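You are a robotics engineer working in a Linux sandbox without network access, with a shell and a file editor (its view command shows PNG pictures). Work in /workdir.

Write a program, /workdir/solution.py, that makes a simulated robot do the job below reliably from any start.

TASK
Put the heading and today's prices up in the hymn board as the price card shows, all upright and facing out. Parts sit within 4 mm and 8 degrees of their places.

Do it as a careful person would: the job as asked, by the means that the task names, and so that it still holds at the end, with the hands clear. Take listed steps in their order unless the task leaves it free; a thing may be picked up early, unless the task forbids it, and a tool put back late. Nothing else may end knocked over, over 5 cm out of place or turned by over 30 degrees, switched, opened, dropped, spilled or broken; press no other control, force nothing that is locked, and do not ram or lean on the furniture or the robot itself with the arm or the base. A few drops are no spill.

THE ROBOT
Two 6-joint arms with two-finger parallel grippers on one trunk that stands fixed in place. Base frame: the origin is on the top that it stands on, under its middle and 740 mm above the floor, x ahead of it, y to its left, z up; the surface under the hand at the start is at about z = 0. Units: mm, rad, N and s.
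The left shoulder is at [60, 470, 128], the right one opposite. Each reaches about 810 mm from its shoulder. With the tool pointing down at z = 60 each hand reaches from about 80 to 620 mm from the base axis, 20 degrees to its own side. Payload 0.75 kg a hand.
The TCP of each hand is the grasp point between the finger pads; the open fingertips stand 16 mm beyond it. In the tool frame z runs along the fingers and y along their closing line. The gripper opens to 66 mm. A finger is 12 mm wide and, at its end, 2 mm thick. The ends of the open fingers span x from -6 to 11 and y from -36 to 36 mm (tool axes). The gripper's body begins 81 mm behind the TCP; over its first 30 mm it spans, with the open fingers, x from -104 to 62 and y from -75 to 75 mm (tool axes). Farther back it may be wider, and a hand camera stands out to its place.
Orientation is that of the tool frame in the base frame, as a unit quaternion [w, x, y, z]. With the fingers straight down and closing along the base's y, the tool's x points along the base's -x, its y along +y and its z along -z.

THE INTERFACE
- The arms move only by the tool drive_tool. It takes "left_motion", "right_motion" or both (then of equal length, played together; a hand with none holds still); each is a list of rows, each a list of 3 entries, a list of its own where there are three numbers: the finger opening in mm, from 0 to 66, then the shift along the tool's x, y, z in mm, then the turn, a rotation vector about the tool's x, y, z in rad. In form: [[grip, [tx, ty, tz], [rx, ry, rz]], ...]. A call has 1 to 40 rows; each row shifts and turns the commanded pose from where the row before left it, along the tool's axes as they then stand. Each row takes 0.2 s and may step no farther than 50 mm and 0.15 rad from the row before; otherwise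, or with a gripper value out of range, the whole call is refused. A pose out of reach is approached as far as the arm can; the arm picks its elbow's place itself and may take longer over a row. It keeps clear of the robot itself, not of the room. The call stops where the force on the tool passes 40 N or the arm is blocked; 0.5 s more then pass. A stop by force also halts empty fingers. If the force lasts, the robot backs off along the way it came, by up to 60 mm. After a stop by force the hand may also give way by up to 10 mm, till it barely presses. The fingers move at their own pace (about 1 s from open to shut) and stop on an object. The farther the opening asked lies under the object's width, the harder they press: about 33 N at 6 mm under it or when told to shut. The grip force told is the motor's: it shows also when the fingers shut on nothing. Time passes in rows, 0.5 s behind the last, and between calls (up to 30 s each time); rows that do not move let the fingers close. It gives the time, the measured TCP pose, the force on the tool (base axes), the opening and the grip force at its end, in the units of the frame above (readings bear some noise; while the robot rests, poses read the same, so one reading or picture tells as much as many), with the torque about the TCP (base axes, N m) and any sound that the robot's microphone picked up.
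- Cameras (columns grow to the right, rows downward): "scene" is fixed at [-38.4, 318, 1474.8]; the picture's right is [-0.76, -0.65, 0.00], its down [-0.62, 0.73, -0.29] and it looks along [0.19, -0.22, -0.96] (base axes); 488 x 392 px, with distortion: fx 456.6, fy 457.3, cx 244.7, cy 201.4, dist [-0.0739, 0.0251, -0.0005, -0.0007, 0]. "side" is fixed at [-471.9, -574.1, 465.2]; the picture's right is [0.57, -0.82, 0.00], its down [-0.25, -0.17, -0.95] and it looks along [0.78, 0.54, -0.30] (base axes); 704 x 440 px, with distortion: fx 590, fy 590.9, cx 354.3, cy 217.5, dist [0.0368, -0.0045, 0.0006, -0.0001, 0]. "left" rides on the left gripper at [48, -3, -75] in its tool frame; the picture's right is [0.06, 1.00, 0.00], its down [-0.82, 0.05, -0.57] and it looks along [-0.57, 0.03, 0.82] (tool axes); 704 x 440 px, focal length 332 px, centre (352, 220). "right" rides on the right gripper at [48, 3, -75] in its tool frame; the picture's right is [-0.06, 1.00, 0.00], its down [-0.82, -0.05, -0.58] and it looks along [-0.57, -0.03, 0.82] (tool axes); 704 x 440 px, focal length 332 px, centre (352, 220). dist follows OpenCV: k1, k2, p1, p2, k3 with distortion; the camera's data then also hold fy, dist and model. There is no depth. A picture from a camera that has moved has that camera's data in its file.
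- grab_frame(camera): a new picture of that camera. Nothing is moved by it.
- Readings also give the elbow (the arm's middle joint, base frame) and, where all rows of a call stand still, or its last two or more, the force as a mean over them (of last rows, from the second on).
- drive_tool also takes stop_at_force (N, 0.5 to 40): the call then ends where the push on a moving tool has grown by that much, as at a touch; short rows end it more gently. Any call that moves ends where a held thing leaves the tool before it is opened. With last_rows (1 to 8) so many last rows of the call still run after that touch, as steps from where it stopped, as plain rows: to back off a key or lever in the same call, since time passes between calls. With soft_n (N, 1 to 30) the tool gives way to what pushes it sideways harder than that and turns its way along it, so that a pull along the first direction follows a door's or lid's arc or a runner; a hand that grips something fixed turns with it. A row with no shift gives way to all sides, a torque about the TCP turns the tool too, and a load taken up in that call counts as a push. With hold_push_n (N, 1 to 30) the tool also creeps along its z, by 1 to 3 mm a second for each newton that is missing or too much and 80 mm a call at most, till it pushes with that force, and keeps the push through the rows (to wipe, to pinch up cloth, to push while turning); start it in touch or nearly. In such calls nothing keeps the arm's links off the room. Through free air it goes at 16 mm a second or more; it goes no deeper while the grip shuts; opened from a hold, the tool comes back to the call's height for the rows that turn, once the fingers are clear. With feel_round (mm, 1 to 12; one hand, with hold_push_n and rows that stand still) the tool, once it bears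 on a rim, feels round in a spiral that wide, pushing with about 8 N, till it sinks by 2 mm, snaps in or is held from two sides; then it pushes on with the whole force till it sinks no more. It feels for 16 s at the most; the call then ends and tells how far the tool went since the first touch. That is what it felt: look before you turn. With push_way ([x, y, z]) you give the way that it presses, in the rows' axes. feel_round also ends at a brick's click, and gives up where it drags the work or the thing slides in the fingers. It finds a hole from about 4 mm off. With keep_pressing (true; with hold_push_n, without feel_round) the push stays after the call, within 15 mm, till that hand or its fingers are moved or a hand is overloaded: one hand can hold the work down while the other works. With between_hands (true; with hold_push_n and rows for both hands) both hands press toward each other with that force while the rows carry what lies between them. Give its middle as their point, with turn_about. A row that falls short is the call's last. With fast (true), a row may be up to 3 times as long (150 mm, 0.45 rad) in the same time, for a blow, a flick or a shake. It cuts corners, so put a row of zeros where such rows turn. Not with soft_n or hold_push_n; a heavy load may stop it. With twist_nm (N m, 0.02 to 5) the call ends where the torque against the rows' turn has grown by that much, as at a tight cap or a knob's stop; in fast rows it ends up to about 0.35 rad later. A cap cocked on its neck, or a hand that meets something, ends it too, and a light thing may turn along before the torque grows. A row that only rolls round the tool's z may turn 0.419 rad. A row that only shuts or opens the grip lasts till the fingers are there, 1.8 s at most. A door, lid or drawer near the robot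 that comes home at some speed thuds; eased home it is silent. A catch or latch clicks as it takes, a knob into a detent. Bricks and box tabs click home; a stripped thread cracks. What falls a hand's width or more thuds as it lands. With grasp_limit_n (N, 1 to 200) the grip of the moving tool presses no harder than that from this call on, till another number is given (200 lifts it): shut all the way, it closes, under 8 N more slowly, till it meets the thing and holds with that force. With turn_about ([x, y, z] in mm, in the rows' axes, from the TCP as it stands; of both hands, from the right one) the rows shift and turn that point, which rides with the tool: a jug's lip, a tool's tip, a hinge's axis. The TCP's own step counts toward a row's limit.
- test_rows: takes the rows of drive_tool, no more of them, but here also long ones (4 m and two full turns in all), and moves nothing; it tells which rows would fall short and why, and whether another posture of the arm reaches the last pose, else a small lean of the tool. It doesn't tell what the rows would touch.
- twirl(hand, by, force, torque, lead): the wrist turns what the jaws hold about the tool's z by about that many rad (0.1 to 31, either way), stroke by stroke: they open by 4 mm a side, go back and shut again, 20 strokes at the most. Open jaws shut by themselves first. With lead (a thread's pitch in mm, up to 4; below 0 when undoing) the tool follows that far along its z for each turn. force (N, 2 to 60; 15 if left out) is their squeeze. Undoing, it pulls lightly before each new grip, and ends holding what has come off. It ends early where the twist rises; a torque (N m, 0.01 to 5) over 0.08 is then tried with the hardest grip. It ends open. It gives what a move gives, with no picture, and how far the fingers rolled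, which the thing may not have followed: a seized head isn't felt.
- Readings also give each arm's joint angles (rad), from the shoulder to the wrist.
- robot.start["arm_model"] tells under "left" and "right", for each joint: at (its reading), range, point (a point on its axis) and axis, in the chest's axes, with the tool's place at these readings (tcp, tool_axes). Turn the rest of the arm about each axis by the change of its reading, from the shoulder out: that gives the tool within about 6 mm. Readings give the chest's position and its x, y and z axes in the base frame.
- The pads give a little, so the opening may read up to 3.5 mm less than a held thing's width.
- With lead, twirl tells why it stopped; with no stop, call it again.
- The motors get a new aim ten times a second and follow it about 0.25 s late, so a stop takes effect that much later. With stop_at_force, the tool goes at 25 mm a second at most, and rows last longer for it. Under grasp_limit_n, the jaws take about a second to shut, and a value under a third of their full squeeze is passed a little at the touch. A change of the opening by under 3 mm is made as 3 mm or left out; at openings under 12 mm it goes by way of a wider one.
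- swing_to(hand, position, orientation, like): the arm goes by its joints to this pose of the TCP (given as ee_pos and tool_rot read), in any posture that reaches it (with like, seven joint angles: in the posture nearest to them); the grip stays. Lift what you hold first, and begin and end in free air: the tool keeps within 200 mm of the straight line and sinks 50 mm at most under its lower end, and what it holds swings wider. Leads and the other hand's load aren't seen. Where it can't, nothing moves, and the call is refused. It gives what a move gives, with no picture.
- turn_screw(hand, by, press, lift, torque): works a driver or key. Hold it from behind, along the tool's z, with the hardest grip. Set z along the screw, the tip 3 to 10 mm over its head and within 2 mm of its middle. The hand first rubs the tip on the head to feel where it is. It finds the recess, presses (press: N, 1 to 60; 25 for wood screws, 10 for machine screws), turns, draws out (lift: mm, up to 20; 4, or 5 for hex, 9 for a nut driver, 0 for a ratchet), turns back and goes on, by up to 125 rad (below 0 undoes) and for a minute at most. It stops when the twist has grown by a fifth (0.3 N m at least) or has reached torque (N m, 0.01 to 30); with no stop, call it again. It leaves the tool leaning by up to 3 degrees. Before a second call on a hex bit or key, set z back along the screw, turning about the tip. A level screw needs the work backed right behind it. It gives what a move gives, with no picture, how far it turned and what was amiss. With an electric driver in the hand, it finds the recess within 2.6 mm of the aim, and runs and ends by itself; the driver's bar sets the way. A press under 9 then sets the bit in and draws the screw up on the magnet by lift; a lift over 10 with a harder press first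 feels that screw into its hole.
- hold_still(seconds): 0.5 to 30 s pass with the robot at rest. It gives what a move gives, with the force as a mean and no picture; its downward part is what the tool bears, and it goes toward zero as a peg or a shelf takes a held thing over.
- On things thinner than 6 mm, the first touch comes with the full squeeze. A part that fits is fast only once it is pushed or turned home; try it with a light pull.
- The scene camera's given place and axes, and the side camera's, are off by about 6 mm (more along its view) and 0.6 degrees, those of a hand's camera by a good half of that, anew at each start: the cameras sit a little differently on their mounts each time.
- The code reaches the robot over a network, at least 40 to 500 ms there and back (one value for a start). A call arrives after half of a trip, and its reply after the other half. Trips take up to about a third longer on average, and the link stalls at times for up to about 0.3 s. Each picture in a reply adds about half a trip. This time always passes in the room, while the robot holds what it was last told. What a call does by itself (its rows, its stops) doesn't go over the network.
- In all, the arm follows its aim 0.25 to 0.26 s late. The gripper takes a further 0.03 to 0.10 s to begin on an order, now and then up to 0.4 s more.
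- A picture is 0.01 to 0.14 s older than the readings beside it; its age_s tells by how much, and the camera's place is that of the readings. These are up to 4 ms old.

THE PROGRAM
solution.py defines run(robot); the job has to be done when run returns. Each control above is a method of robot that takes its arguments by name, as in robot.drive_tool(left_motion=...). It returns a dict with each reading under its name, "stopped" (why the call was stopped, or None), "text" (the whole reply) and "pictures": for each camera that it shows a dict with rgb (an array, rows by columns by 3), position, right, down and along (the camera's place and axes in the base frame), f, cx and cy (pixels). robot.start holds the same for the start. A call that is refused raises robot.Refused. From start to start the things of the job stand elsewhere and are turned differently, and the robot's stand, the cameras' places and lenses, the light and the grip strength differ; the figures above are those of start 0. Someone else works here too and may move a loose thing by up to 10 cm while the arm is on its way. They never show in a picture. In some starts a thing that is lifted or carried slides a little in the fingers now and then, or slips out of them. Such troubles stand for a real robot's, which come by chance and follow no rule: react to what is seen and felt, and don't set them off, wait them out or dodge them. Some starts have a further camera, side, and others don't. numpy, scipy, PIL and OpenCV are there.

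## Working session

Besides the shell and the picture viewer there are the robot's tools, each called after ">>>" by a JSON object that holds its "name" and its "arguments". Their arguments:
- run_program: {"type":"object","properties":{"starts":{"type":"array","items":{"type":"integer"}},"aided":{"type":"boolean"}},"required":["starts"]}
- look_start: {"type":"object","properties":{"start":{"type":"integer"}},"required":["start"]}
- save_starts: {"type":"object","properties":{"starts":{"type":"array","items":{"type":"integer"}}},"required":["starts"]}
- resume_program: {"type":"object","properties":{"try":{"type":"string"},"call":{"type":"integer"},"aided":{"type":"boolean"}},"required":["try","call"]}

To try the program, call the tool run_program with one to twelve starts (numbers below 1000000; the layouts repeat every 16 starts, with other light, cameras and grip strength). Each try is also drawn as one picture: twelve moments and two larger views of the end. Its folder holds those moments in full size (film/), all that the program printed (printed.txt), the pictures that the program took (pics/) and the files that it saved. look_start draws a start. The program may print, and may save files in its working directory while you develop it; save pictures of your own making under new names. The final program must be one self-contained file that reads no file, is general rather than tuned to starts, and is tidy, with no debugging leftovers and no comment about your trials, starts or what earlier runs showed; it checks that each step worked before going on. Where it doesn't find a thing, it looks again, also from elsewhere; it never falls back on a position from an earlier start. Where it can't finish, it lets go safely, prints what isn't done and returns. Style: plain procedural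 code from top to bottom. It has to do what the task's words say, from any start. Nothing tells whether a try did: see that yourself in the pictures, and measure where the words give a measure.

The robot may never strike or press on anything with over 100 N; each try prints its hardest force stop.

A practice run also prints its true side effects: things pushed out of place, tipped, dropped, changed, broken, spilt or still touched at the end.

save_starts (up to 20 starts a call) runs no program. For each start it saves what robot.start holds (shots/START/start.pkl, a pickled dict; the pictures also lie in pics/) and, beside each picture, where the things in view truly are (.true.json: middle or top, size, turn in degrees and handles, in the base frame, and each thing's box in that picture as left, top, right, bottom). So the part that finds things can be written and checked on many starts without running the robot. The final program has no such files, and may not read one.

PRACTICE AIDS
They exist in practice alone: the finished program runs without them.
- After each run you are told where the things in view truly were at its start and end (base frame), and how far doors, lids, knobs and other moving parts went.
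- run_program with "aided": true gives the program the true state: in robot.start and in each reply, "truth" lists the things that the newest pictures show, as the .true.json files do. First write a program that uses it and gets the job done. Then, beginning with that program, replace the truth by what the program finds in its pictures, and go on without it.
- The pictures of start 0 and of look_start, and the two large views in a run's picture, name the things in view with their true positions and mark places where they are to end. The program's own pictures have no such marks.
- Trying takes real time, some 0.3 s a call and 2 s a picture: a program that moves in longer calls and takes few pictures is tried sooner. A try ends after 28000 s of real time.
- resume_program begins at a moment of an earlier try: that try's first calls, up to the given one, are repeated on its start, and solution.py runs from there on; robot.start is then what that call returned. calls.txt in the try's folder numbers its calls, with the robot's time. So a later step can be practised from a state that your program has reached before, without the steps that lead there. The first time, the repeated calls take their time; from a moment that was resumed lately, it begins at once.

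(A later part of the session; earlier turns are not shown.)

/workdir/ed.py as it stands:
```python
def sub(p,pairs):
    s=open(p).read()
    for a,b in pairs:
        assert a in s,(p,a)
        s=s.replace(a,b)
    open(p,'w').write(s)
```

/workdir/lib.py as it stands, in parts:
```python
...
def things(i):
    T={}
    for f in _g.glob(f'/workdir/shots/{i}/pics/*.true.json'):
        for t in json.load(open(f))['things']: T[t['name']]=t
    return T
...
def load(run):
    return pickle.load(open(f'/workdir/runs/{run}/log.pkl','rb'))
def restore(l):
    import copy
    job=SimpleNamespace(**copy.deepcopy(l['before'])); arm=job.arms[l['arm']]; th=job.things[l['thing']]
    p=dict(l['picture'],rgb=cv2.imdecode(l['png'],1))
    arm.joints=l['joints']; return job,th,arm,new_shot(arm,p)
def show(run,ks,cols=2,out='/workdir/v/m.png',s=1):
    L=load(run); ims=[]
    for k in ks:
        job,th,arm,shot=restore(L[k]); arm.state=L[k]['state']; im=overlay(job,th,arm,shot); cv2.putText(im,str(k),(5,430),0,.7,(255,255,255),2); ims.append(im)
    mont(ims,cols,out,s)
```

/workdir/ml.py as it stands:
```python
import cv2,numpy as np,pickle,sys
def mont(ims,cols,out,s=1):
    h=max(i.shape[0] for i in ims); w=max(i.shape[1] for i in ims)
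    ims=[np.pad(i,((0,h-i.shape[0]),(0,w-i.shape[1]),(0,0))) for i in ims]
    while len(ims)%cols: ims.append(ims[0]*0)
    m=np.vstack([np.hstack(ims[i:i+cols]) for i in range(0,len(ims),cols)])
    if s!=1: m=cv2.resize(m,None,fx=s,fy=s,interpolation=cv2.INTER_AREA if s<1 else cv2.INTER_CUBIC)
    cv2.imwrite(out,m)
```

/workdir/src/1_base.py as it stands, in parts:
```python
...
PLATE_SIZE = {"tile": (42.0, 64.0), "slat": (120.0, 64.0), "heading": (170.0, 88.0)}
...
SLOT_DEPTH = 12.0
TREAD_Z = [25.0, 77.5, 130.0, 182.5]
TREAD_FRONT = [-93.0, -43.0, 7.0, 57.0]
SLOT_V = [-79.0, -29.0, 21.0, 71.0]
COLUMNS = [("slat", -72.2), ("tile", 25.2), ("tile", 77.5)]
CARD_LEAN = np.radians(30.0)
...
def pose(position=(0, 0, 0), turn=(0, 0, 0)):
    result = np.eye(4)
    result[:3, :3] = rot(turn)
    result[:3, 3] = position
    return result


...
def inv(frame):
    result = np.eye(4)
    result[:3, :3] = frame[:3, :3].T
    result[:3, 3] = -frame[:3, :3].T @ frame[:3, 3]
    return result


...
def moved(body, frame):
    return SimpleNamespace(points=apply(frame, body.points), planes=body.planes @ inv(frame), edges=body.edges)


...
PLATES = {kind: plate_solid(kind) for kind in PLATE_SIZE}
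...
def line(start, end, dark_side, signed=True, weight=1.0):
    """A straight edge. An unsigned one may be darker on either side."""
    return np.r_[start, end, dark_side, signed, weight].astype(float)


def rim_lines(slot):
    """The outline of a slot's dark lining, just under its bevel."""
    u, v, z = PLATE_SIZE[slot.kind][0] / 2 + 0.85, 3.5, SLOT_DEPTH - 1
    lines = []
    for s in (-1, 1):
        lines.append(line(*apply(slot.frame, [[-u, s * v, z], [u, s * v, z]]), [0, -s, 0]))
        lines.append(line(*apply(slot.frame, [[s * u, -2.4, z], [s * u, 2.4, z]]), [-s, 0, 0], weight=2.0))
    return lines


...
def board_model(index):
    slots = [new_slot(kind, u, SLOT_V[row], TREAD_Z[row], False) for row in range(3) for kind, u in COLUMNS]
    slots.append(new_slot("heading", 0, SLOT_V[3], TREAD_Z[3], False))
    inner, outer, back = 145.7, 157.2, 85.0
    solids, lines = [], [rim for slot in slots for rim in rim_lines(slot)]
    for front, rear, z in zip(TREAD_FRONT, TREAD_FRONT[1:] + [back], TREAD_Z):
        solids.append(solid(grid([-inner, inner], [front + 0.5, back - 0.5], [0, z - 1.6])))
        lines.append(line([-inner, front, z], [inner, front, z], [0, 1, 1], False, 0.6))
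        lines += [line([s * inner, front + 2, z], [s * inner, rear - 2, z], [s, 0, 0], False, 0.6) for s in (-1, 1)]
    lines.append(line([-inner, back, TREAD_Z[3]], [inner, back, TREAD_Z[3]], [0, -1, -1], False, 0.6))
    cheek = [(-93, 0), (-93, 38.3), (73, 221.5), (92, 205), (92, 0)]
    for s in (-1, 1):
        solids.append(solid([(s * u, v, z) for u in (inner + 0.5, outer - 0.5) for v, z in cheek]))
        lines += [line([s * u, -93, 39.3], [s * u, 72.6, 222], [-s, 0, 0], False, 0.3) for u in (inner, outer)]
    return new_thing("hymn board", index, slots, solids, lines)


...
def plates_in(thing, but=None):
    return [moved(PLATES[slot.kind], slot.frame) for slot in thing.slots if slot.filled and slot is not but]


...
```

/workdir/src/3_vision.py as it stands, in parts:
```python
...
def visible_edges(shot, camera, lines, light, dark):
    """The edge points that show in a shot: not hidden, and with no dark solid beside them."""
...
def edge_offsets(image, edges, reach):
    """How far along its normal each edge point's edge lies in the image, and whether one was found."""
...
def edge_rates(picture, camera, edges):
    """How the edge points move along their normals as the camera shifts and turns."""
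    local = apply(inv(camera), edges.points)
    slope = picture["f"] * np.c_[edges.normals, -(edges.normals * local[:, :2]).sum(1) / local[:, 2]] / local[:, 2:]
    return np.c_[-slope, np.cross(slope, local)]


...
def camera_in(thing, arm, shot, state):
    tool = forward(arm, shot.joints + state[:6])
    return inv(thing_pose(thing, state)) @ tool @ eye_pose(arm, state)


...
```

```bash
cd /workdir && cat src/4_reading.py src/5_survey.py src/6_task.py
```

```text
# ---------------------------------------------------------------- reading the card and the plates

def writing(shot, camera, points, hidden_by=()):
    """The light writing on a dark face, given as a grid of points, cropped to its bounds; None where it doesn't show."""
    pixels = project(shot.picture, camera, points)
    eye = camera[:3, 3]
    covered = first_hit(hidden_by, eye, points.reshape(-1, 3) - eye).reshape(points.shape[:2]) < 1
    if (sample(shot.free, pixels) < 0.9).mean() + covered.mean() > 0.04:
        return None
    grey = np.where(covered, 0, sample(blur(shot.picture["rgb"].mean(2), 0.6), pixels))
    dark, light = np.percentile(grey, [35, 98])
    ink = np.clip((grey - dark) / max(light - dark, 12) * 1.6 - 0.3, 0, 1)
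    _, labels, stats, _ = cv2.connectedComponentsWithStats(np.uint8(ink > 0.4))
    strokes = np.isin(labels, 1 + np.flatnonzero(stats[1:, cv2.CC_STAT_HEIGHT] > 0.15 * len(ink)))
    if strokes.mean() < 0.02:
        return None
    left, top, width, height = cv2.boundingRect(np.uint8(strokes))
    return ink[top:top + height, left:left + width]


def face_writing(rack, slot, arm, shot):
    half = PLATE_SIZE[slot.kind][0] / 2 - (1.5 if slot.kind == "slat" else 4)
    top = 58 if slot.kind == "slat" else 62
    points = np.stack(np.broadcast_arrays(np.arange(-half, half, 0.5), -THICKNESS / 2, np.arange(top, 16, -0.5)[:, None]), -1)
    return writing(shot, camera_in(rack, arm, shot, arm.state), apply(slot.frame, points), plates_in(rack, slot))


def cell_writing(card, row, column, arm, shot):
    (left, right), (low, high) = CARD_COLUMNS[column], CARD_ROWS[row]
    points = on_card(np.arange(left + 4, right - 4, 0.5), np.arange(high - 3, low + 3, -0.5)[:, None])
    return writing(shot, camera_in(card, arm, shot, arm.state), points)


def unlikeness(one, other, width):
    """How much two writings differ, with their columns free to stretch a little."""
    columns = []
    for ink in (one, other):
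        image = blur(cv2.resize(np.float32(ink), (width, 20), interpolation=cv2.INTER_AREA), 1.0)
        columns.append((image - image.mean()).T / image.std())
    cost = ((columns[0][:, None] - columns[1][None]) ** 2).mean(2)
    total = np.full((width + 1, width + 1), np.inf)
    total[0, 0] = 0
    for i in range(width):
        for j in range(max(0, i - width // 12), min(width, i + width // 12 + 1)):
            total[i + 1, j + 1] = cost[i, j] + min(total[i, j], total[i, j + 1] + 0.2, total[i + 1, j] + 0.2)
    return total[-1, -1] / width


# ---------------------------------------------------------------- looking round

def hand_turn(azimuth, tilt):
    """A hand pointing down, its camera on the front side of a thing or turned from there, leaning back by tilt."""
    down = pose_from([0, 0, 0], np.c_[[0, -1, 0], [-1, 0, 0], [0, 0, -1]])
    return pose(turn=[0, 0, np.radians(azimuth)]) @ down @ pose(turn=[0, -np.radians(tilt), 0])


def view_pose(arm, frame, azimuth, elevation, distance):
    """The tool's pose at which its camera sees a frame's origin above the fingertips."""
    aim = arm.lens[:3, 3] + distance * np.array([-np.sin(np.radians(17)), 0, np.cos(np.radians(17))])
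    return frame @ hand_turn(azimuth, 73 - elevation) @ pose(-aim)


def park(job, arm):
    target = pose([15, arm.side * 235, 290]) @ hand_turn(90 + arm.side * 80, 12)
    if not travel(job, arm, target, 25):
        raise Trouble(f"the {arm.hand} arm has no clear way back")


def find_things(job, things):
    picture = job.robot.grab_frame(camera="scene")["pictures"]["scene"]
    return [thing for thing in things if not find_in_scene(job, thing, picture)]


def look_from(job, arm, frame, views, margin=25):
    """A shot from the first of these views of a frame that the arm can go to, or None."""
    room, points = obstacles(job, arm), carried_points(arm)
    for view in views:
        target = view_pose(arm, frame, *view)
        if clearance(room, points, target) > margin and travel(job, arm, target, margin):
            return take_shot(job, arm)
    return None


def learn_arm(job, arm):
    """Calibrate an arm and its camera on the board."""
    frame = thing_pose(job.board, arm.state) @ pose([-arm.side * 70, -20, 90])
    shots = []
    for azimuth, elevations in ((90, (58, 50, 42)), (55, (55, 48, 40)), (75, (42, 35)), (105, (50, 42)), (35, (55, 45))):
        shot = look_from(job, arm, frame, grid([-arm.side * azimuth], elevations, [300, 270, 240, 330]), 30)
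        shots += [shot] if shot else []
        if len(shots) >= 3 and calibrate_camera(arm, shots):
            break
    else:
        raise Trouble(f"the {arm.hand} camera doesn't show the fingers")
    if sum(track(job.board, arm, shot, 60) for shot in shots) < 2:
        raise Trouble(f"the {arm.hand} camera doesn't show the board")


FACE_VIEWS = sorted(grid([0, -20, 20, -40, 40, -55, 55], [52, 60, 68, 75], [210, 260]).tolist(),
                    key=lambda view: view[2] / np.cos(np.radians(view[0])) / np.cos(np.radians(view[1])))
CARD_VIEWS = grid([0, 20, -20, 40, -40], [50, 60, 40, 68], [280, 320, 240])


def locate(job, thing, arm, shot):
    """Follow a thing in a shot, and search for it if it isn't where it was."""
    if shot is None:
        return False
    if track(thing, arm, shot, 60 if arm.covariance[thing.index[0], thing.index[0]] > 300 else 0):
        return True
    return False


def read_rack(job, arm, rack):
    """Look at the faces of the plates in a rack, row by row from the back."""
    plates = [slot for slot in rack.slots if slot.kind != "heading"]
    for slot in sorted(plates, key=lambda slot: (-slot.frame[1, 3], abs(slot.frame[0, 3]))):
        for attempt in range(4):
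            if slot.writing is not None:
                break
            frame = thing_pose(rack, arm.state) @ slot.frame @ pose([0, 0, 38])
            shot = look_from(job, arm, frame, FACE_VIEWS[attempt * 4:])
            if locate(job, rack, arm, shot):
                for other in plates:
                    if other.writing is None and other.frame[1, 3] == slot.frame[1, 3]:
                        other.writing = face_writing(rack, other, arm, shot)


def read_card(job, arm):
    """Note with each of the board's price slots what the card shows for it."""
    for row, (low, high) in enumerate(CARD_ROWS):
        slots = job.board.slots[3 * row:3 * row + 3]
        for attempt in range(4):
            frame = thing_pose(job.card, arm.state) @ pose(on_card(-15, (low + high) / 2 + 20))
            shot = look_from(job, arm, frame, CARD_VIEWS[attempt * 4:])
            if locate(job, job.card, arm, shot):
                for column, slot in enumerate(slots):
                    slot.writing = cell_writing(job.card, row, column, arm, shot)
            if all(slot.writing is not None for slot in slots):
                break
        else:
            raise Trouble("the price card can't be read")


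def match_plates(job, rack, kind):
    """Pairs of a plate in the rack and its slot in the board, from the lowest row up."""
    sources = [slot for slot in rack.slots if slot.kind == kind and slot.writing is not None]
    slots = [slot for slot in job.board.slots if slot.kind == kind]
    width, limit = (96, 0.85) if kind == "slat" else (18, 0.4)
    cost = np.array([[unlikeness(slot.writing, source.writing, width) for source in sources] for slot in slots])
    return [(sources[j], slots[i]) for i, j in zip(*linear_sum_assignment(cost)) if cost[i, j] < limit]


# ---------------------------------------------------------------- taking and placing plates

def slot_pose(arm, thing, slot, up=0.0):
    return thing_pose(thing, arm.state) @ slot.frame @ pose([0, 0, up])


def grasp_of(arm, kind, tilt):
    """The tool's pose on a plate that it holds by the top edge."""
    return pose([0, 0, PLATE_SIZE[kind][1] - (18 if kind == "heading" else 12)]) @ hand_turn(-arm.side * 90, tilt)


def choose_grasp(job, arm, rack, source, slot):
    """The grasp whose lean leaves the most room, both at the rack and at the board."""
    room, points = obstacles(job, arm, source), hand_points(AJAR)
    best, most = None, 0
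    for tilt in range(-10, 50, 5):
        grasp = grasp_of(arm, source.kind, tilt)
        tools = [slot_pose(arm, rack, source, up) @ grasp for up in (-2, 35, 75)]
        tools += [slot_pose(arm, job.board, slot, up) @ grasp for up in (-2, 20, 45)]
        if all(joints_for(arm, tool)[1] for tool in tools):
            worth = min(14, *(clearance(room, points, tool) for tool in tools)) - abs(tilt - 5) / 20
            if worth > most:
                best, most = grasp, worth
    if best is None:
        raise Trouble("it is out of reach")
    return best


def miss_of(arm, target, points):
    """How far these points of the tool lie beside where they would at the target."""
    return np.linalg.norm((apply(tool_pose(arm), points) - apply(target, points))[:, :2], axis=1).max()


def settle(job, arm, target, points, tolerance):
    for _ in range(6):
        glide(job, arm, target)
        if miss_of(arm, target, points) < tolerance:
            break


def pick(job, arm, rack, source, grasp):
    """Take a plate out of its slot."""
    if not travel(job, arm, slot_pose(arm, rack, source, 62) @ grasp):
        raise Trouble("there is no way to it")
    if not locate(job, rack, arm, take_shot(job, arm)):
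        raise Trouble("its rack doesn't show")
    set_grip(job, arm, AJAR)
    glide(job, arm, slot_pose(arm, rack, source, 35) @ grasp)
    settle(job, arm, slot_pose(arm, rack, source) @ grasp, np.zeros((1, 3)), 1.0)
    locate(job, rack, arm, take_shot(job, arm))
    set_grip(job, arm, 0)
    if not 1.5 < arm.opening < 9:
        raise Trouble("the fingers didn't get it")
    shift = difference(grasp, inv(slot_pose(arm, rack, source)) @ tool_pose(arm))
    arm.held, arm.in_hand = source.kind, inv(grasp @ pose(shift[:3] * [1, 0, 1], shift[3:] * [0, 1, 0]))
    source.filled = False
    start = tool_pose(arm)
    drive(job, arm, straight_path(job, arm, None, pose([0, 0, 18]) @ start, 4), False)
    glide(job, arm, pose([0, 0, 40]) @ start)


def place(job, arm, slot):
    """Lower the held plate into a slot of the board."""
    def over(up, along=0.0):
        return slot_pose(arm, job.board, slot) @ pose([along, 0, SLOT_DEPTH + up]) @ inv(arm.in_hand)

    room, points = obstacles(job, arm), carried_points(arm)
    for up, along in ((58, 50), (45, 35), (30, 25), (20, 0)):
        target = over(up, -arm.side * along)
        if clearance(room, points, target) > 12 and travel(job, arm, target):
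            break
    else:
        raise Trouble("there is no way to its slot")
    if not locate(job, job.board, arm, take_shot(job, arm)):
        raise Trouble("the board doesn't show")
    if not travel(job, arm, over(16), 8):
        raise Trouble("there is no way to its slot")
    locate(job, job.board, arm, take_shot(job, arm))
    corners = apply(arm.in_hand, grid([-PLATE_SIZE[slot.kind][0] / 2, PLATE_SIZE[slot.kind][0] / 2], [0], [0]))
    glide(job, arm, over(8))
    settle(job, arm, over(3), corners, 0.8)
    glide(job, arm, over(-SLOT_DEPTH - 3), 3, False)
    height = (inv(slot_pose(arm, job.board, slot)) @ tool_pose(arm) @ arm.in_hand)[2, 3]
    if height > 8:
        raise Trouble("it didn't go into its slot")
    glide(job, arm, over(-SLOT_DEPTH), 3, False)
    set_grip(job, arm, AJAR)
    slot.filled, arm.held = True, None
    glide(job, arm, over(25))
    set_grip(job, arm, WIDE)
    locate(job, job.board, arm, take_shot(job, arm))


def run(robot):
    job = new_job(robot)
    left, right = job.arms
    for arm in job.arms:
        swing(job, arm, joints_for(arm, pose([0, 0, 35]) @ arm.read, arm.joints)[0])
    find_things(job, [job.board, job.card])
    for arm in job.arms:
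        park(job, arm)
    find_things(job, job.things)
    learn_arm(job, right)
    read_card(job, right)
    for arm, rack, kind in ((right, job.tiles, "tile"), (left, job.slats, "slat")):
        if arm is left:
            learn_arm(job, arm)
        read_rack(job, arm, rack)
        pairs = match_plates(job, rack, kind)
        if arm is left:
            pairs.append((rack.slots[-1], job.board.slots[-1]))
        for source, slot in pairs:
            pick(job, arm, rack, source, choose_grasp(job, arm, rack, source, slot))
            place(job, arm, slot)
        park(job, arm)
```

```bash
cd /workdir && cat dev.py lib.py ed.py mk.sh
```

```text
# ================= development hooks
import pickle as _pickle, time as _time, traceback as _tb
np.set_printoptions(linewidth=200, suppress=True, precision=1)
_LOG = []
_FITS = []
_OUT = open('dev.txt', 'w')
def _p(*a):
    print(*a, file=_OUT, flush=True)
def _snap(job):
    import copy
    return copy.deepcopy({k: v for k, v in vars(job).items() if k != 'robot'})
def _wrap(name, after, before=None):
    inner = globals()[name]
    def outer(*a, **k):
        memo = before(*a, **k) if before else None
        r = inner(*a, **k)
        after(r, memo, *a, **k)
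        return r
    globals()[name] = outer
_wrap('fit_edges', lambda r, m, *a, **k: _FITS.append(r))
def _tb4(thing, arm, shot, span=0):
    _FITS.clear()
    return camera_in(thing, arm, shot, arm.state) @ inv(eye_pose(arm, arm.state)), _snap(_JOB[0])
def _taf(r, m, thing, arm, shot, span=0):
    f = max(_FITS, key=lambda e: e.count * e.share ** 3)
    after = camera_in(thing, arm, shot, arm.state) @ inv(eye_pose(arm, arm.state))
    job = _JOB[0]
    ok, enc = cv2.imencode('.png', shot.picture['rgb'])
    _p('  track#%d' % len(_LOG), arm.hand, thing.name, span, r, 'share %.2f n %d sur %.1f' % (f.share, f.count, getattr(f, 'surprise', -1)), 'at', after[:3, 3], 'jump', after[:3, 3] - m[0][:3, 3], np.degrees(turn_of(after[:3, :3] @ m[0][:3, :3].T)))
    if arm.held: _p('   ', _truth_rel(job, arm))
    _LOG.append(dict(before=m[1], state=arm.state.copy(), thing=[t.name for t in job.things].index(thing.name), arm=int(arm.side < 0), png=enc, picture={k: v for k, v in shot.picture.items() if k != 'rgb'}, joints=shot.joints, opening=getattr(shot, 'opening', arm.opening), ok=r))
_wrap('track', _taf, _tb4)
_wrap('calibrate_camera', lambda r, m, arm, shots: _p('calib', arm.hand, r, arm.eye[:3, 3] - arm.lens[:3, 3], len(shots), '%.2f' % _FITS[-1].share, arm.lens[:3, 3]))
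_wrap('find_in_scene', lambda r, m, job, thing, p: _p('scene', thing.name, r, job.arms[0].state[thing.index] * [1, 1, 57.3]))
def _daf(r, m, job, arm, path, free=True):
    _p('    drive', arm.hand, len(path), 'miss mm', forward(arm, arm.joints)[:3, 3] - forward(arm, path[-1])[:3, 3], 'mrad', 1000 * (arm.joints - path[-1]), 'way', arm.way.astype(int), 'F', arm.force, 'op', arm.opening, 'call', _CALLS[0])
_wrap('drive', _daf)
_wrap('route', lambda r, m, job, arm, *a, **k: _p('    route', r is not None, '%.1fs' % (_time.process_time() - m)) if r is None or _time.process_time() - m > 1.5 else 0, lambda *a, **k: _time.process_time())
_wrap('choose_grasp', lambda r, m, job, arm, rack, source, slot: _p('== PLATE', source.kind, source.frame[:2, 3], '->', slot.frame[:3, 3], 'tilt %.0f' % np.degrees(np.arccos(-r[2, 2])), 'call', _CALLS[0]))
def _truth_rel(job, arm):
    T = _TRUTH.get('now') or []
    b = [t for t in T if t['name'] == 'hymn board']
    if b: _TRUTH['board'] = b[0]
    b = _TRUTH.get('board')
    if not b or not arm.held: return ''
    B = pose([*b['centre'][:2], 0], [0, 0, np.radians(b['yaw'])])
    est = inv(thing_pose(job.board, arm.state)) @ tool_pose(arm) @ arm.in_hand @ pose([0, 0, PLATE_SIZE[arm.held][1] / 2])
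    c = [(np.linalg.norm(apply(inv(B), t['centre']) - est[:3, 3]), k) for k, t in enumerate(T)]
    d, k = min(c)
    return 'HELD %s true-est %s yaw %.0f tilt %s' % (T[k]['name'], apply(inv(B), T[k]['centre']) - est[:3, 3], T[k]['yaw'] - b['yaw'] - np.degrees(turn_of(est[:3, :3])[2]), T[k].get('tilt')) if d < 25 else 'HELD not seen'
def _last(job, arm, *a):
    T = _TRUTH.get('now') or []
_CALLS = [0]
_JOB = []
_wrap('new_job', lambda r, m, *a: _JOB.append(r))
_TRUTH = {}
class _Robot:
    def __init__(self, robot):
        self._r = robot; self.start = robot.start; self.Refused = robot.Refused
    def __getattr__(self, name):
        def call(**k):
            _CALLS[0] += 1
            r = getattr(self._r, name)(**k)
            extra = [l for l in r.get('text', '').split('\n') if not l.startswith(('left', 'right', 'time_s', 'chest', 'truth'))]
            if r.get('stopped') or (extra and name != 'grab_frame'): _p('    !!', name, _CALLS[0], r.get('stopped'), extra)
            t = r.get('truth')
            if t: _TRUTH['now'] = t['things'] if isinstance(t, dict) else t
            return r
        return call
_run = run
def run(robot):
    try:
        _run(_Robot(robot))
    except Exception:
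        _p(_tb.format_exc()); print(_tb.format_exc()[-600:])
    _p('cpu', _time.process_time())
    _pickle.dump(_LOG, open('log.pkl', 'wb'))
import glob as _g
exec(''.join(open(f).read() for f in sorted(_g.glob('/workdir/src/[0-9]*.py'))))
import pickle,json,time
from ml import mont
np.set_printoptions(linewidth=200,suppress=True,precision=2)
def things(i):
    T={}
    for f in _g.glob(f'/workdir/shots/{i}/pics/*.true.json'):
        for t in json.load(open(f))['things']: T[t['name']]=t
    return T
def truth_places(T):
    f=lambda t:np.array([*t['centre'][:2],np.radians(t['yaw'])])
    o=[f(T['hymn board']),f(T['doughnut slat']),f(T['number zero tile'])]
    if 'price card' in T: c=f(T['price card']); c[:2]+=(rot([0,0,c[2]])@[0,-96.5,0])[:2]; o.append(c)
    return o
def overlay(job,thing,arm,shot,s=1):
    im=cv2.resize(shot.picture['rgb'][:,:,::-1],None,fx=s,fy=s,interpolation=cv2.INTER_CUBIC).copy()
    e=thing_edges(thing,arm,shot,camera_in(thing,arm,shot,arm.state)); off,f=edge_offsets(shot.red,e,2)
    for x,o,ok,sg in zip(e.pixels,off,f,e.signed): cv2.circle(im,tuple(int(v) for v in((x+.5)*s-.5)*16),14,((0,255,0) if sg else (255,255,0)) if ok and abs(o)<1.5 else (0,0,255),-1,cv2.LINE_AA,4)
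    return im
def load(run):
    return pickle.load(open(f'/workdir/runs/{run}/log.pkl','rb'))
def restore(l):
    import copy
    job=SimpleNamespace(**copy.deepcopy(l['before'])); arm=job.arms[l['arm']]; th=job.things[l['thing']]
    p=dict(l['picture'],rgb=cv2.imdecode(l['png'],1))
    arm.joints=l['joints']; return job,th,arm,new_shot(arm,p)
def show(run,ks,cols=2,out='/workdir/v/m.png',s=1):
    L=load(run); ims=[]
    for k in ks:
        job,th,arm,shot=restore(L[k]); arm.state=L[k]['state']; im=overlay(job,th,arm,shot); cv2.putText(im,str(k),(5,430),0,.7,(255,255,255),2); ims.append(im)
    mont(ims,cols,out,s)
def sub(p,pairs):
    s=open(p).read()
    for a,b in pairs:
        assert a in s,(p,a)
        s=s.replace(a,b)
    open(p,'w').write(s)
cd /workdir; cat src/[0-9]*.py > solution.py; [ "$1" = final ] || cat dev.py >> solution.py; python -c "import solution"
```

```bash
cd /workdir && tail -32 runs/008_start1/dev.txt | cut -c1-220; python -c "
from lib import *
show('008_start1',[45,46,47,48])"
```

```text
    drive left 17 miss mm [-0.6  2.  -2.4] mrad [-1.1 -1.   9.1 -2.2 -3.   3.4] way [-1  1  1 -1  1  1] F [ 0.7 -0.1  2.7] op 65.9 call 173
  track#42 left slat rack 60 True share 0.99 n 171 sur 2.1 at [ -0.2  10.3 156.7] jump [ 4.3 17.5  1.2] [0.5 0.1 1.1]
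    drive left 7 miss mm [-0.4 -0.4  1.1] mrad [ 3.3  2.  -5.5 -1.2  7.8  1. ] way [ 1 -1  1 -1  1  1] F [ 2.9 -4.5  1.3] op 65.9 call 175
  track#43 left slat rack 0 True share 0.99 n 244 sur 2.6 at [ -3.2 -57.5 158.7] jump [-1.4 -0.2 -0.2] [ 0.2  0.2 -0. ]
    drive left 6 miss mm [-0.2  1.   0.3] mrad [-1.5 -0.9 -0.8  3.   5.4 -3.4] way [ 1 -1  1 -1  1  1] F [ 2.3 -4.7  1.3] op 65.9 call 177
  track#44 left slat rack 0 True share 1.00 n 294 sur 2.3 at [  -4.3 -107.6  157.8] jump [-0.8 -0.4 -0.1] [ 0.1  0.1 -0. ]
    drive left 7 miss mm [-0.1  1.2  0.8] mrad [ -5.8  -6.4   0.4   8.2   1.5 -12.1] way [ 1 -1  1  1  1  1] F [ 1.1 -4.3  1. ] op 65.9 call 179
  track#45 left slat rack 0 True share 0.99 n 319 sur 2.0 at [  -4.5 -157.   158.2] jump [-0.9 -0.2 -0.2] [0.  0.2 0. ]
== PLATE slat [0. 0.] -> [-72.2 -79.   13. ] tilt 0 call 180
    drive left 28 miss mm [ 1.  -0.8  0.2] mrad [ 0.2  2.  -2.9 -1.5 -2.1  3.9] way [-1  1 -1  1 -1 -1] F [-5.3  4.6 -1.6] op 65.9 call 181
  track#46 left slat rack 0 True share 0.99 n 184 sur 3.8 at [  2.9   3.4 122.1] jump [1.2 3.5 1.7] [ 0.  -0.6  0.3]
    drive left 3 miss mm [-0.4 -0.7 -0.1] mrad [ 3.2 -1.9  2.6 -1.5 -5.1  8.2] way [ 1  1  1 -1 -1  1] F [ 1.7 -1.   3.5] op 28.2 call 184
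    drive left 4 miss mm [-0.3 -1.2  0.9] mrad [ 4.3  1.  -5.1 -2.1  5.6  5.3] way [-1  1  1  1 -1 -1] F [-0.1 -1.1  1.7] op 28.2 call 185
    drive left 1 miss mm [ 0.9 -0.3  0.5] mrad [-2.9  1.  -3.4  2.6  1.7 -7.3] way [-1 -1  1  1 -1 -1] F [ 2.4 -3.8  1. ] op 28.2 call 186
  track#47 left slat rack 0 True share 0.96 n 70 sur 1.3 at [ 1.   0.7 58.8] jump [-0.4  0.7  0.3] [ 0.  0. -0.]
    drive left 5 miss mm [-0.1  0.2 -2.7] mrad [-0.6  8.8 -0.4  0.8 -0.4 -1.6] way [-1 -1 -1  1  1 -1] F [-1.1 -0.2 -4.2] op 5.1 call 190
    drive left 3 miss mm [ 0.9  0.3 -2.7] mrad [-2.1 11.4 -3.4 -0.9  2.  -3.1] way [-1 -1 -1 -1  1  1] F [-1.8 -0.5 -3.9] op 5.1 call 191
    drive left 18 miss mm [-1.4  0.1 -0.6] mrad [ 6.  -0.7  3.2 -6.  -2.  13. ] way [ 1  1 -1 -1 -1  1] F [-1.9  6.6 -2.5] op 5.1 call 192
  track#48 left hymn board 0 False share 0.63 n 121 sur 1.1 at [-121.6  -81.4  135.5] jump [0. 0. 0.] [0. 0. 0.]
    HELD doughnut slat true-est [-0.5 -1.4 -1.7] yaw -0 tilt 0
Traceback (most recent call last):
  File "solution.py", line 1170, in run
    _run(_Robot(robot))
    ~~~~^^^^^^^^^^^^^^^
  File "solution.py", line 1094, in run
    place(job, arm, slot)
    ~~~~~^^^^^^^^^^^^^^^^
  File "solution.py", line 1055, in place
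    raise Trouble("the board doesn't show")
<run_path>.Trouble: the board doesn't show

cpu 30.38008294
```

View /workdir/v/m.png

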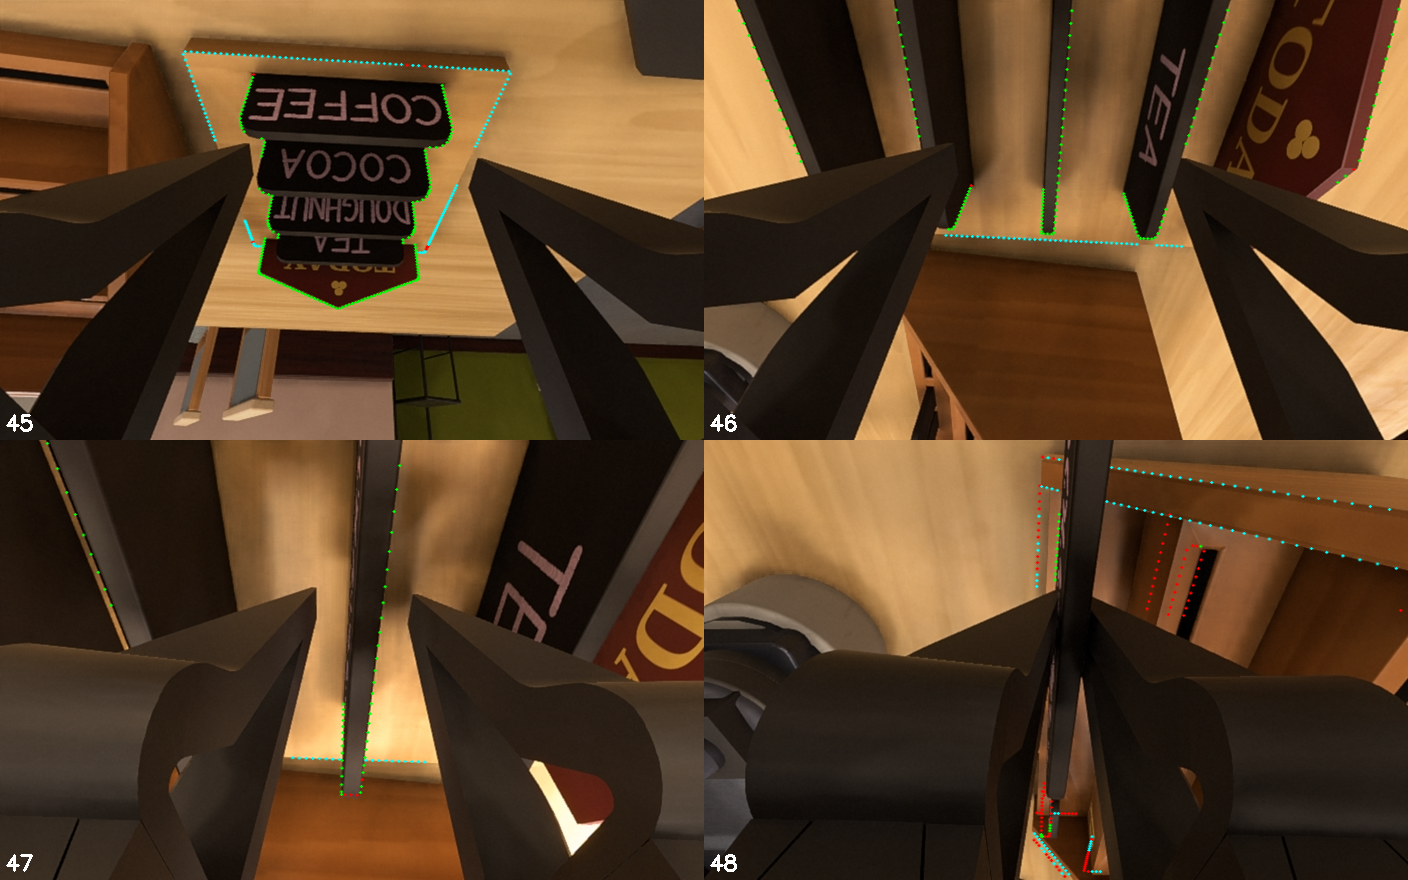

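```bash
cd /workdir && python -c "
from lib import *
T=things(0)
for k,t in T.items(): print(t)
" | cut -c1-330; ls runs; cat start0/pics/*.json | head -c 1500
```

```text
{'name': 'hymn board', 'centre': [247.0, 48.0, 111.0], 'size': [314.0, 186.0, 222.0], 'yaw': -90.0, 'tilt': 0, 'foot_top_z': [0.0, 222.0], 'box': [0, 0, 608, 170]}
{'name': 'heading board', 'centre': [422.0, 335.0, 50.0], 'size': [170.0, 6.0, 88.0], 'yaw': -116.0, 'tilt': 0, 'foot_top_z': [6.0, 94.0], 'box': [489, 137, 551, 187]}
{'name': 'tea slat', 'centre': [377.0, 358.0, 38.0], 'size': [120.0, 6.0, 64.0], 'yaw': -116.0, 'tilt': 0, 'foot_top_z': [6.0, 70.0], 'box': [588, 156, 645, 203]}
{'name': 'number eight tile', 'centre': [297.0, -199.0, 38.0], 'size': [42.0, 6.0, 64.0], 'yaw': -75.0, 'tilt': 0, 'foot_top_z': [6.0, 70.0]}
{'name': 'number zero tile', 'centre': [254.0, -272.0, 38.0], 'size': [42.0, 6.0, 64.0], 'yaw': -75.0, 'tilt': 0, 'foot_top_z': [6.0, 70.0]}
{'name': 'coffee slat', 'centre': [243.0, 424.0, 38.0], 'size': [120.0, 6.0, 64.0], 'yaw': -116.0, 'tilt': 0, 'foot_top_z': [6.0, 70.0]}
{'name': 'number nine tile', 'centre': [211.0, -345.0, 38.0], 'size': [42.0, 6.0, 64.0], 'yaw': -75.0, 'tilt': 0, 'foot_top_z': [6.0, 70.0]}
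{'name': 'number five tile', 'centre': [181.0, -229.0, 38.0], 'size': [42.0, 6.0, 64.0], 'yaw': -75.0, 'tilt': 0, 'foot_top_z': [6.0, 70.0]}
{'name': 'doughnut slat', 'centre': [332.0, 380.0, 38.0], 'size': [120.0, 6.0, 64.0], 'yaw': -116.0, 'tilt': 0, 'foot_top_z': [6.0, 70.0], 'box': [601, 68, 702, 167]}
{'name': 'number six tile', 'centre': [239.0, -214.0, 38.0], 'size': [42.0, 6.0, 64.0], 'yaw': -75.0, 'tilt': 0, 'foot_top_z': [6.0, 70.0]}
{'name': 'number two tile', 'centre': [327.0, -315.0, 38.0], 'size': [42.0, 6.0, 64.0], 'yaw': -75.0, 'tilt': 0, 'foot_top_z': [6.0, 70.0]}
{'name': 'number seven tile', 'centre': [269.0, -330.0, 38.0], 'size': [42.0, 6.0, 64.0], 'yaw': -75.0, 'tilt': 0, 'foot_top_z': [6.0, 70.0]}
{'name': 'number three tile', 'centre': [196.0, -287.0, 38.0], 'size': [42.0, 6.0, 64.0], 'yaw': -75.0, 'tilt': 0, 'foot_top_z': [6.0, 70.0]}
{'name': 'number rack', 'centre': [254.0, -272.0, 9.0], 'size': [190.0, 160.0, 18.0], 'yaw': -75.0, 'tilt': 0, 'foot_top_z': [0.0, 18.0]}
{'name': 'price card', 'centre': [546.0, -310.0, 133.0], 'size': [420.0, 193.0, 265.0], 'yaw': -108.0, 'tilt': 0, 'foot_top_z': [0.0, 265.0], 'box': [0, 118, 151, 388]}
002_start1
003_start0
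004_start0
004_start4
004_start8
005_start0
005_start5
005_start7
006_start10
006_start5
006_start7
007_start0
008_start0
008_start1
008_start2
{"position": [289.8, 101.2, 342.4], "right": [-0.0519, 0.9984, 0.0191], "down": [0.8252, 0.0322, 0.5639], "along": [0.5625, 0.0451, -0.8256], "f": 331.9, "cx": 352.0, "cy": 220.0, "age_s": 0.048}{"position": [262.1, -166.0, 343.3], "right": [0.0551, 0.9984, -0.0167], "down": [0.8256, -0.0361, 0.5631], "along": [0.5616, -0.0448, -0.8262], "f": 331.9, "cx": 352.0, "cy": 220.0, "age_s": 0.052}{"position": [-38.4, 318.0, 1474.8], "right": [-0.7596, -0.6504, 0.0], "down": [-0.6232, 0.7278, -0.2864], "along": [0.1863, -0.2176, -0.9581], "f": 456.6, "cx": 244.7, "cy": 201.4, "fy": 457.3, "dist": [-0.0739, 0.0251, -0.0005, -0.0007, 0], "model": "radial", "age_s": 0.047}{"position": [-471.9, -574.1, 465.2], "right": [0.5697, -0.8218, 0.0], "down": [-0.2479, -0.1719, -0.9534], "along": [0.7836, 0.5432, -0.3017], "f": 590.0, "cx": 354.3, "cy": 217.5, "fy": 590.9, "dist": [0.0368, -0.0045, 0.0006, -0.0001, 0], "model": "radial", "age_s": 0.052}
```

View /workdir/start0/pics/000_side.png

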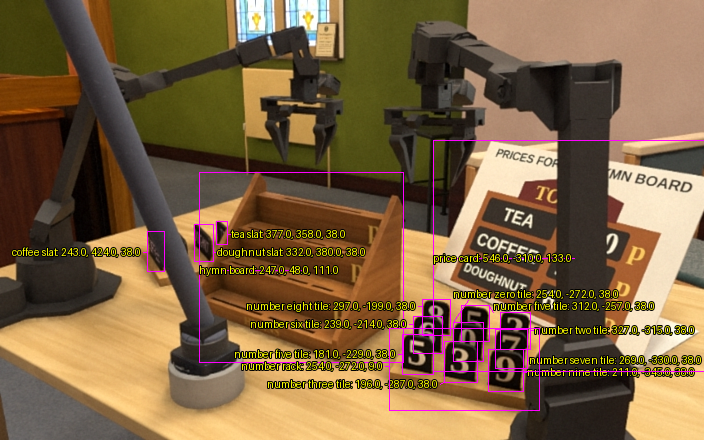

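```bash
cd /workdir && cat > t_ba.py <<'EOF'
from lib import *
import sys
from scipy.optimize import least_squares
names='us ut1 ut2 uh ex hw dz front inner back zp vp outer'.split()
p0=np.array([-72.2,25.2,77.5,0,0.85,3.5,-1,-14,145.7,14,52,50,157.2])
def lines_of(p):
    us,ut1,ut2,uh,ex,hw,dz,front,inner,back,zp,vp,outer=p
    L=[]
    for row in range(4):
        v=-79+vp*row; z=24+zp*row
        for kind,u in ([('slat',us),('tile',ut1),('tile',ut2)] if row<3 else [('heading',uh)]):
            h=PLATE_SIZE[kind][0]/2+ex
            for s in(-1,1):
                L.append(line([u-h,v+s*hw,z+dz],[u+h,v+s*hw,z+dz],[0,-s,0]))
                L.append(line([u+s*h,v-2.4,z+dz],[u+s*h,v+2.4,z+dz],[-s,0,0],weight=2.0))
        L.append(line([-inner,v+front,z],[inner,v+front,z],[0,1,1],False,.6))
        L+=[line([s*inner,v+front+2,z],[s*inner,v+(34 if row<3 else 12),z],[s,0,0],False,.6) for s in(-1,1)]
    L.append(line([-inner,v+back,z],[inner,v+back,z],[0,-1,-1],False,.6))
    return np.array(L)
D=[]
for run in ['007_start0','008_start0','008_start1','008_start2']:
    for k,l in enumerate(load(run)):
        if l['thing']==0 and l['ok']:
            job,th,arm,shot=restore(l); arm.state=l['state']
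            D.append(SimpleNamespace(job=job,th=th,arm=arm,shot=shot,cam=camera_in(th,arm,shot,arm.state),id=(run,k)))
print(len(D))
free=[i for i,n in enumerate(names) if n in sys.argv[1].split(',')]
p=p0.copy()
for it in range(5):
    L=lines_of(p)
    dL=[(lines_of(p+1e-2*np.eye(len(p))[i])-L)/1e-2 for i in free]
    H=np.zeros((len(free),)*2); g=np.zeros(len(free)); res=[]
    for d in D:
        LL=L.copy(); 
        # tag lines through the weight
        LL[:,10]+=np.arange(len(L))*1e-6
        dark=plates_in(d.th)
        if d.arm.held: dark.append(moved(PLATES[d.arm.held], d.cam@inv(d.arm.eye)@d.arm.in_hand))
        light=[moved(b,pose([0,0,-2.5])) for b in d.th.solids]
        e=visible_edges(d.shot,d.cam,list(LL),light,dark)
        which=np.rint((e.weight*1e6)%1e4).astype(int)%1000
        off,f=edge_offsets(d.shot.red,e,3 if it<2 else 2)
        A=edge_rates(d.shot.picture,d.cam,e)
        t=((e.points-L[which,:3])*(L[which,3:6]-L[which,:3])).sum(1)/((L[which,3:6]-L[which,:3])**2).sum(1)
        B=np.array([ -(A[:,:3]*((q[which,:3]*(1-t[:,None])+q[which,3:6]*t[:,None])@d.cam[:3,:3])).sum(1) for q in dL]).T
        w=f*e.weight/(1+(off/.8)**2)
        P=np.diag([1/3**2]*3+[1/.02**2]*3)
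        Haa=A.T@(A*w[:,None])+P; Hab=A.T@(B*w[:,None]); ga=A.T@(w*off)
        H+=B.T@(B*w[:,None])-Hab.T@np.linalg.solve(Haa,Hab); g+=B.T@(w*off)-Hab.T@np.linalg.solve(Haa,ga)
        d.s=(Haa,Hab,ga); res.append(off[f&e.signed])
    st=np.linalg.solve(H+1e-3*np.eye(len(free)),g); p[free]+=st
    for d in D:
        Haa,Hab,ga=d.s; x=np.linalg.solve(Haa,ga-Hab@st); d.cam=d.cam@pose(x[:3],x[3:])
    r=np.concatenate(res); print(it,'rms %.3f med %.3f'%(r.std(),np.median(abs(r))),len(r),' '.join('%s=%.2f'%(names[i],p[i]) for i in free))
print(np.sqrt(np.diag(np.linalg.inv(H))))
EOF
python t_ba.py us,ut1,ut2,ex,hw,dz,front,inner,back; python t_ba.py us,ut1,ut2,uh,ex,hw,dz,front,inner,back,zp
```

```text
63
0 rms 1.163 med 0.632 12494 us=-71.79 ut1=25.31 ut2=77.42 ex=0.84 hw=3.66 dz=-0.84 front=-13.88 inner=145.04 back=13.67
1 rms 0.392 med 0.174 12719 us=-71.88 ut1=25.18 ut2=77.27 ex=0.80 hw=3.63 dz=-1.00 front=-13.86 inner=145.03 back=13.80
2 rms 0.328 med 0.168 12710 us=-71.90 ut1=25.15 ut2=77.25 ex=0.79 hw=3.62 dz=-1.02 front=-13.86 inner=145.04 back=13.83
3 rms 0.333 med 0.169 12734 us=-71.90 ut1=25.15 ut2=77.24 ex=0.78 hw=3.61 dz=-1.02 front=-13.85 inner=145.05 back=13.84
4 rms 0.326 med 0.168 12737 us=-71.91 ut1=25.14 ut2=77.23 ex=0.78 hw=3.61 dz=-1.02 front=-13.85 inner=145.06 back=13.84
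[0.11 0.1  0.09 0.02 0.01 0.04 0.02 0.14 0.05]
63
0 rms 1.163 med 0.632 12494 us=-72.17 ut1=25.25 ut2=77.62 uh=0.22 ex=0.96 hw=3.68 dz=-0.80 front=-13.94 inner=145.85 back=13.74 zp=52.51
1 rms 0.392 med 0.170 12767 us=-71.92 ut1=25.46 ut2=77.81 uh=0.50 ex=0.92 hw=3.65 dz=-0.93 front=-13.92 inner=145.52 back=13.95 zp=52.46
2 rms 0.341 med 0.166 12768 us=-71.76 ut1=25.56 ut2=77.88 uh=0.58 ex=0.90 hw=3.63 dz=-0.95 front=-13.90 inner=145.33 back=13.95 zp=52.40
3 rms 0.335 med 0.167 12772 us=-71.72 ut1=25.59 ut2=77.90 uh=0.60 ex=0.88 hw=3.63 dz=-0.96 front=-13.90 inner=145.27 back=13.96 zp=52.38
4 rms 0.327 med 0.167 12745 us=-71.69 ut1=25.60 ut2=77.91 uh=0.61 ex=0.88 hw=3.63 dz=-0.96 front=-13.90 inner=145.22 back=13.95 zp=52.35
[0.22 0.21 0.21 0.23 0.03 0.01 0.04 0.02 0.26 0.05 0.08]
```

```bash
cd /workdir && python - <<'EOF'
s=open('t_ba.py').read()
s=s.replace("vp outer'.split()","vp outer c0 c1'.split()").replace("52,50,157.2])","52,50,157,38.3,220])").replace("zp,vp,outer=p","zp,vp,outer,c0,c1=p").replace("-72.2,25.2,77.5,0,0.85,3.5,-1,-14,145.7","-72,25,77,0,0.8,3.6,-1,-14,145")
s=s.replace("    return np.array(L)","    L+=[line([s*u,-93,c0],[s*u,72.6,c1],[-s,0,0],False,.3) for u in (inner,outer) for s in(-1,1)]\n    return np.array(L)")
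open('t_ba.py','w').write(s)
EOF
python t_ba.py ex,hw,dz,front,back,outer,c0,c1 | tail -2;  python t_ba.py us,ut1,ut2,ex,hw,dz,front,back,outer,c0,c1 | tail -2; python -c "
from lib import *
L=load('008_start1')
ks=[k for k,l in enumerate(L) if l['thing']==0][:3]+[k for k,l in enumerate(L) if l['thing']==0 and l['arm']==0][:3]
show('008_start1',ks)"
```

```text
4 rms 0.326 med 0.171 12722 ex=0.73 hw=3.61 dz=-1.01 front=-13.84 back=13.80 outer=156.78 c0=37.94 c1=218.78
[0.01 0.01 0.03 0.01 0.05 0.04 0.09 0.14]
4 rms 0.327 med 0.171 12725 us=-72.03 ut1=24.94 ut2=76.97 ex=0.74 hw=3.61 dz=-1.02 front=-13.85 back=13.79 outer=156.78 c0=37.95 c1=218.80
[0.06 0.06 0.05 0.02 0.01 0.03 0.02 0.05 0.04 0.1  0.14]
```

View /workdir/v/m.png

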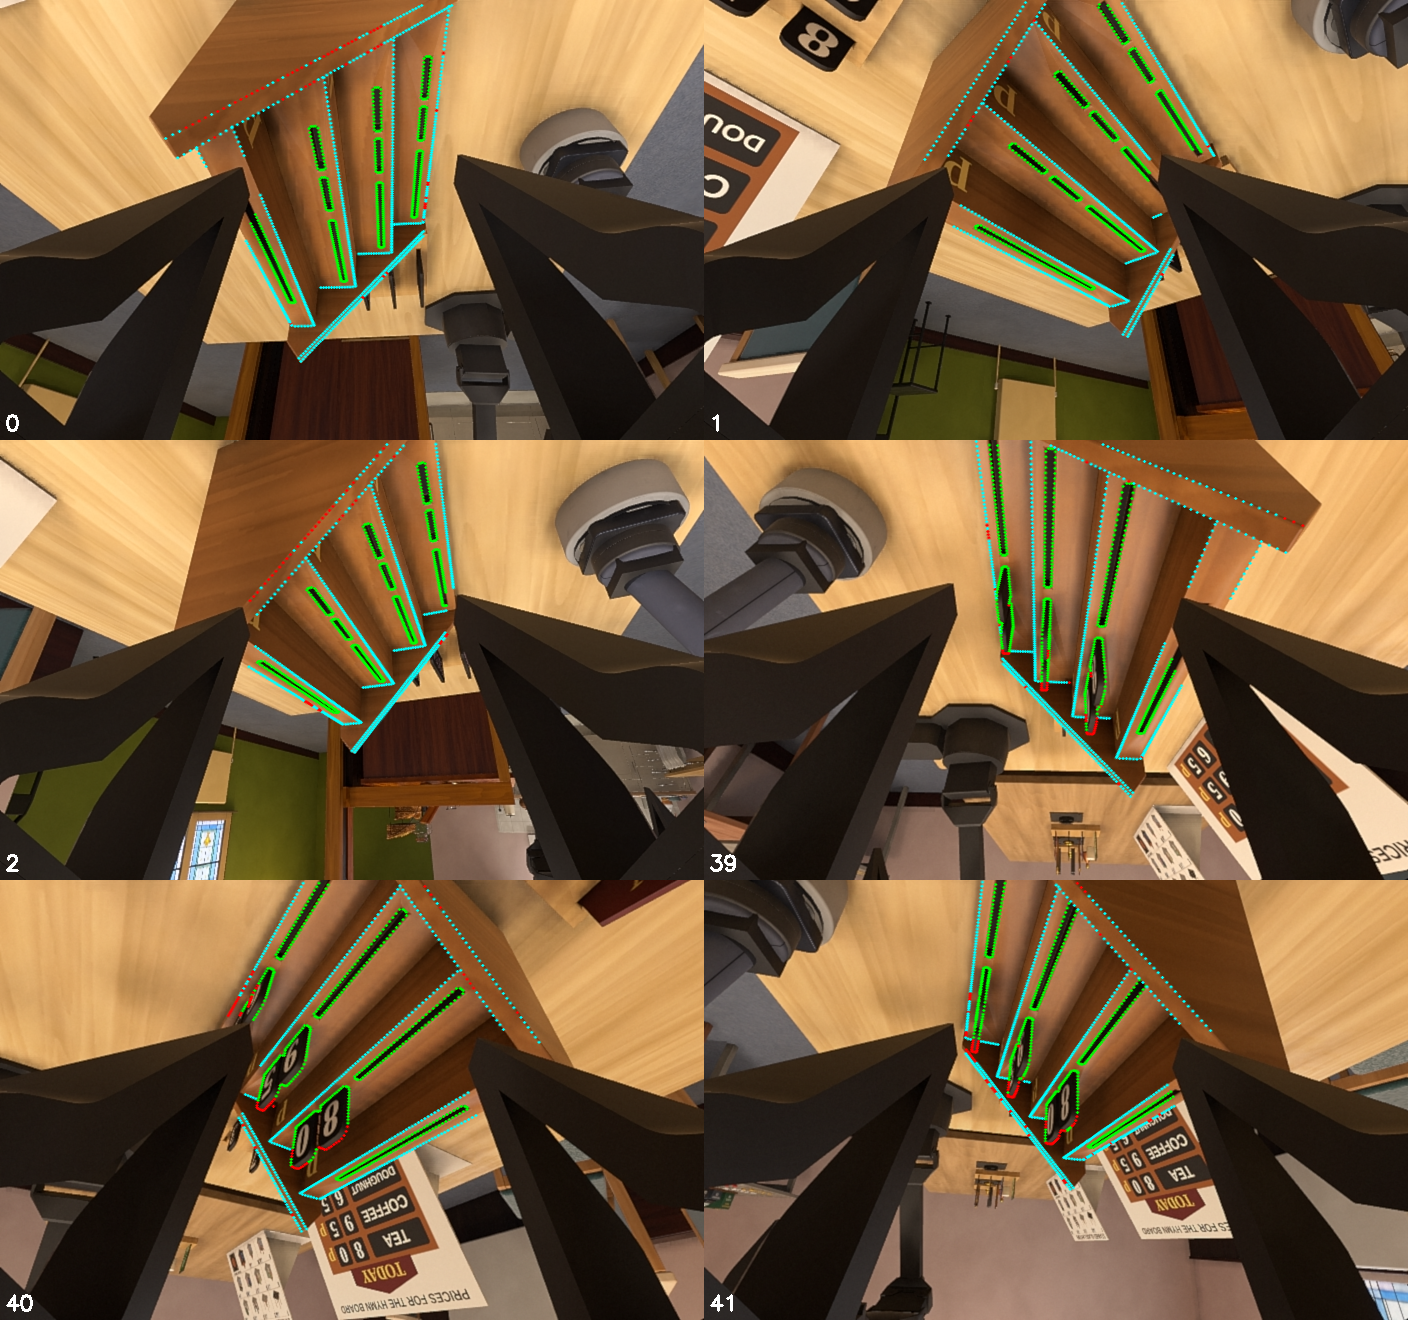

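```bash
cd /workdir && python - <<'EOF'
from ed import sub
sub('src/1_base.py',[("TREAD_Z = [25.0, 77.5, 130.0, 182.5]","TREAD_Z = [24.0, 76.0, 128.0, 180.0]"),
("TREAD_FRONT = [-93.0, -43.0, 7.0, 57.0]","TREAD_FRONT = [-88.85, -38.85, 11.15, 61.15]"),
("SLOT_V = [-79.0, -29.0, 21.0, 71.0]","SLOT_V = [-75.0, -25.0, 25.0, 75.0]"),
('[("slat", -72.2), ("tile", 25.2), ("tile", 77.5)]','[("slat", -72.0), ("tile", 25.0), ("tile", 77.0)]'),
("/ 2 + 0.85, 3.5,","/ 2 + 0.75, 3.6,"),
("145.7, 157.2, 85.0","145.0, 156.8, 88.8"),
("[(-93, 0), (-93, 38.3), (73, 221.5), (92, 205), (92, 0)]","[(-92, 0), (-92, 33.5), (78, 219.2), (93, 205), (93, 0)]"),
("line([s * u, -93, 39.3], [s * u, 72.6, 222]","line([s * u, -89, 38], [s * u, 76.6, 218.8]")])
EOF
python -c "
from lib import *
L=load('008_start1')
ks=[k for k,l in enumerate(L) if l['thing']==0 and l['before']['arms'][l['arm']].held]
print(ks)
ims=[cv2.resize(np.uint8(255*(cv2.imdecode(L[k]['png'],1)[:,250:450,::-1]/255)**.6),None,fx=1.4,fy=1.4) for k in ks[:12]]
mont(ims,6,'v/m.png',1)"
```

```text
[11, 12, 16, 17, 21, 22, 26, 27, 31, 32, 36, 37, 48]
```

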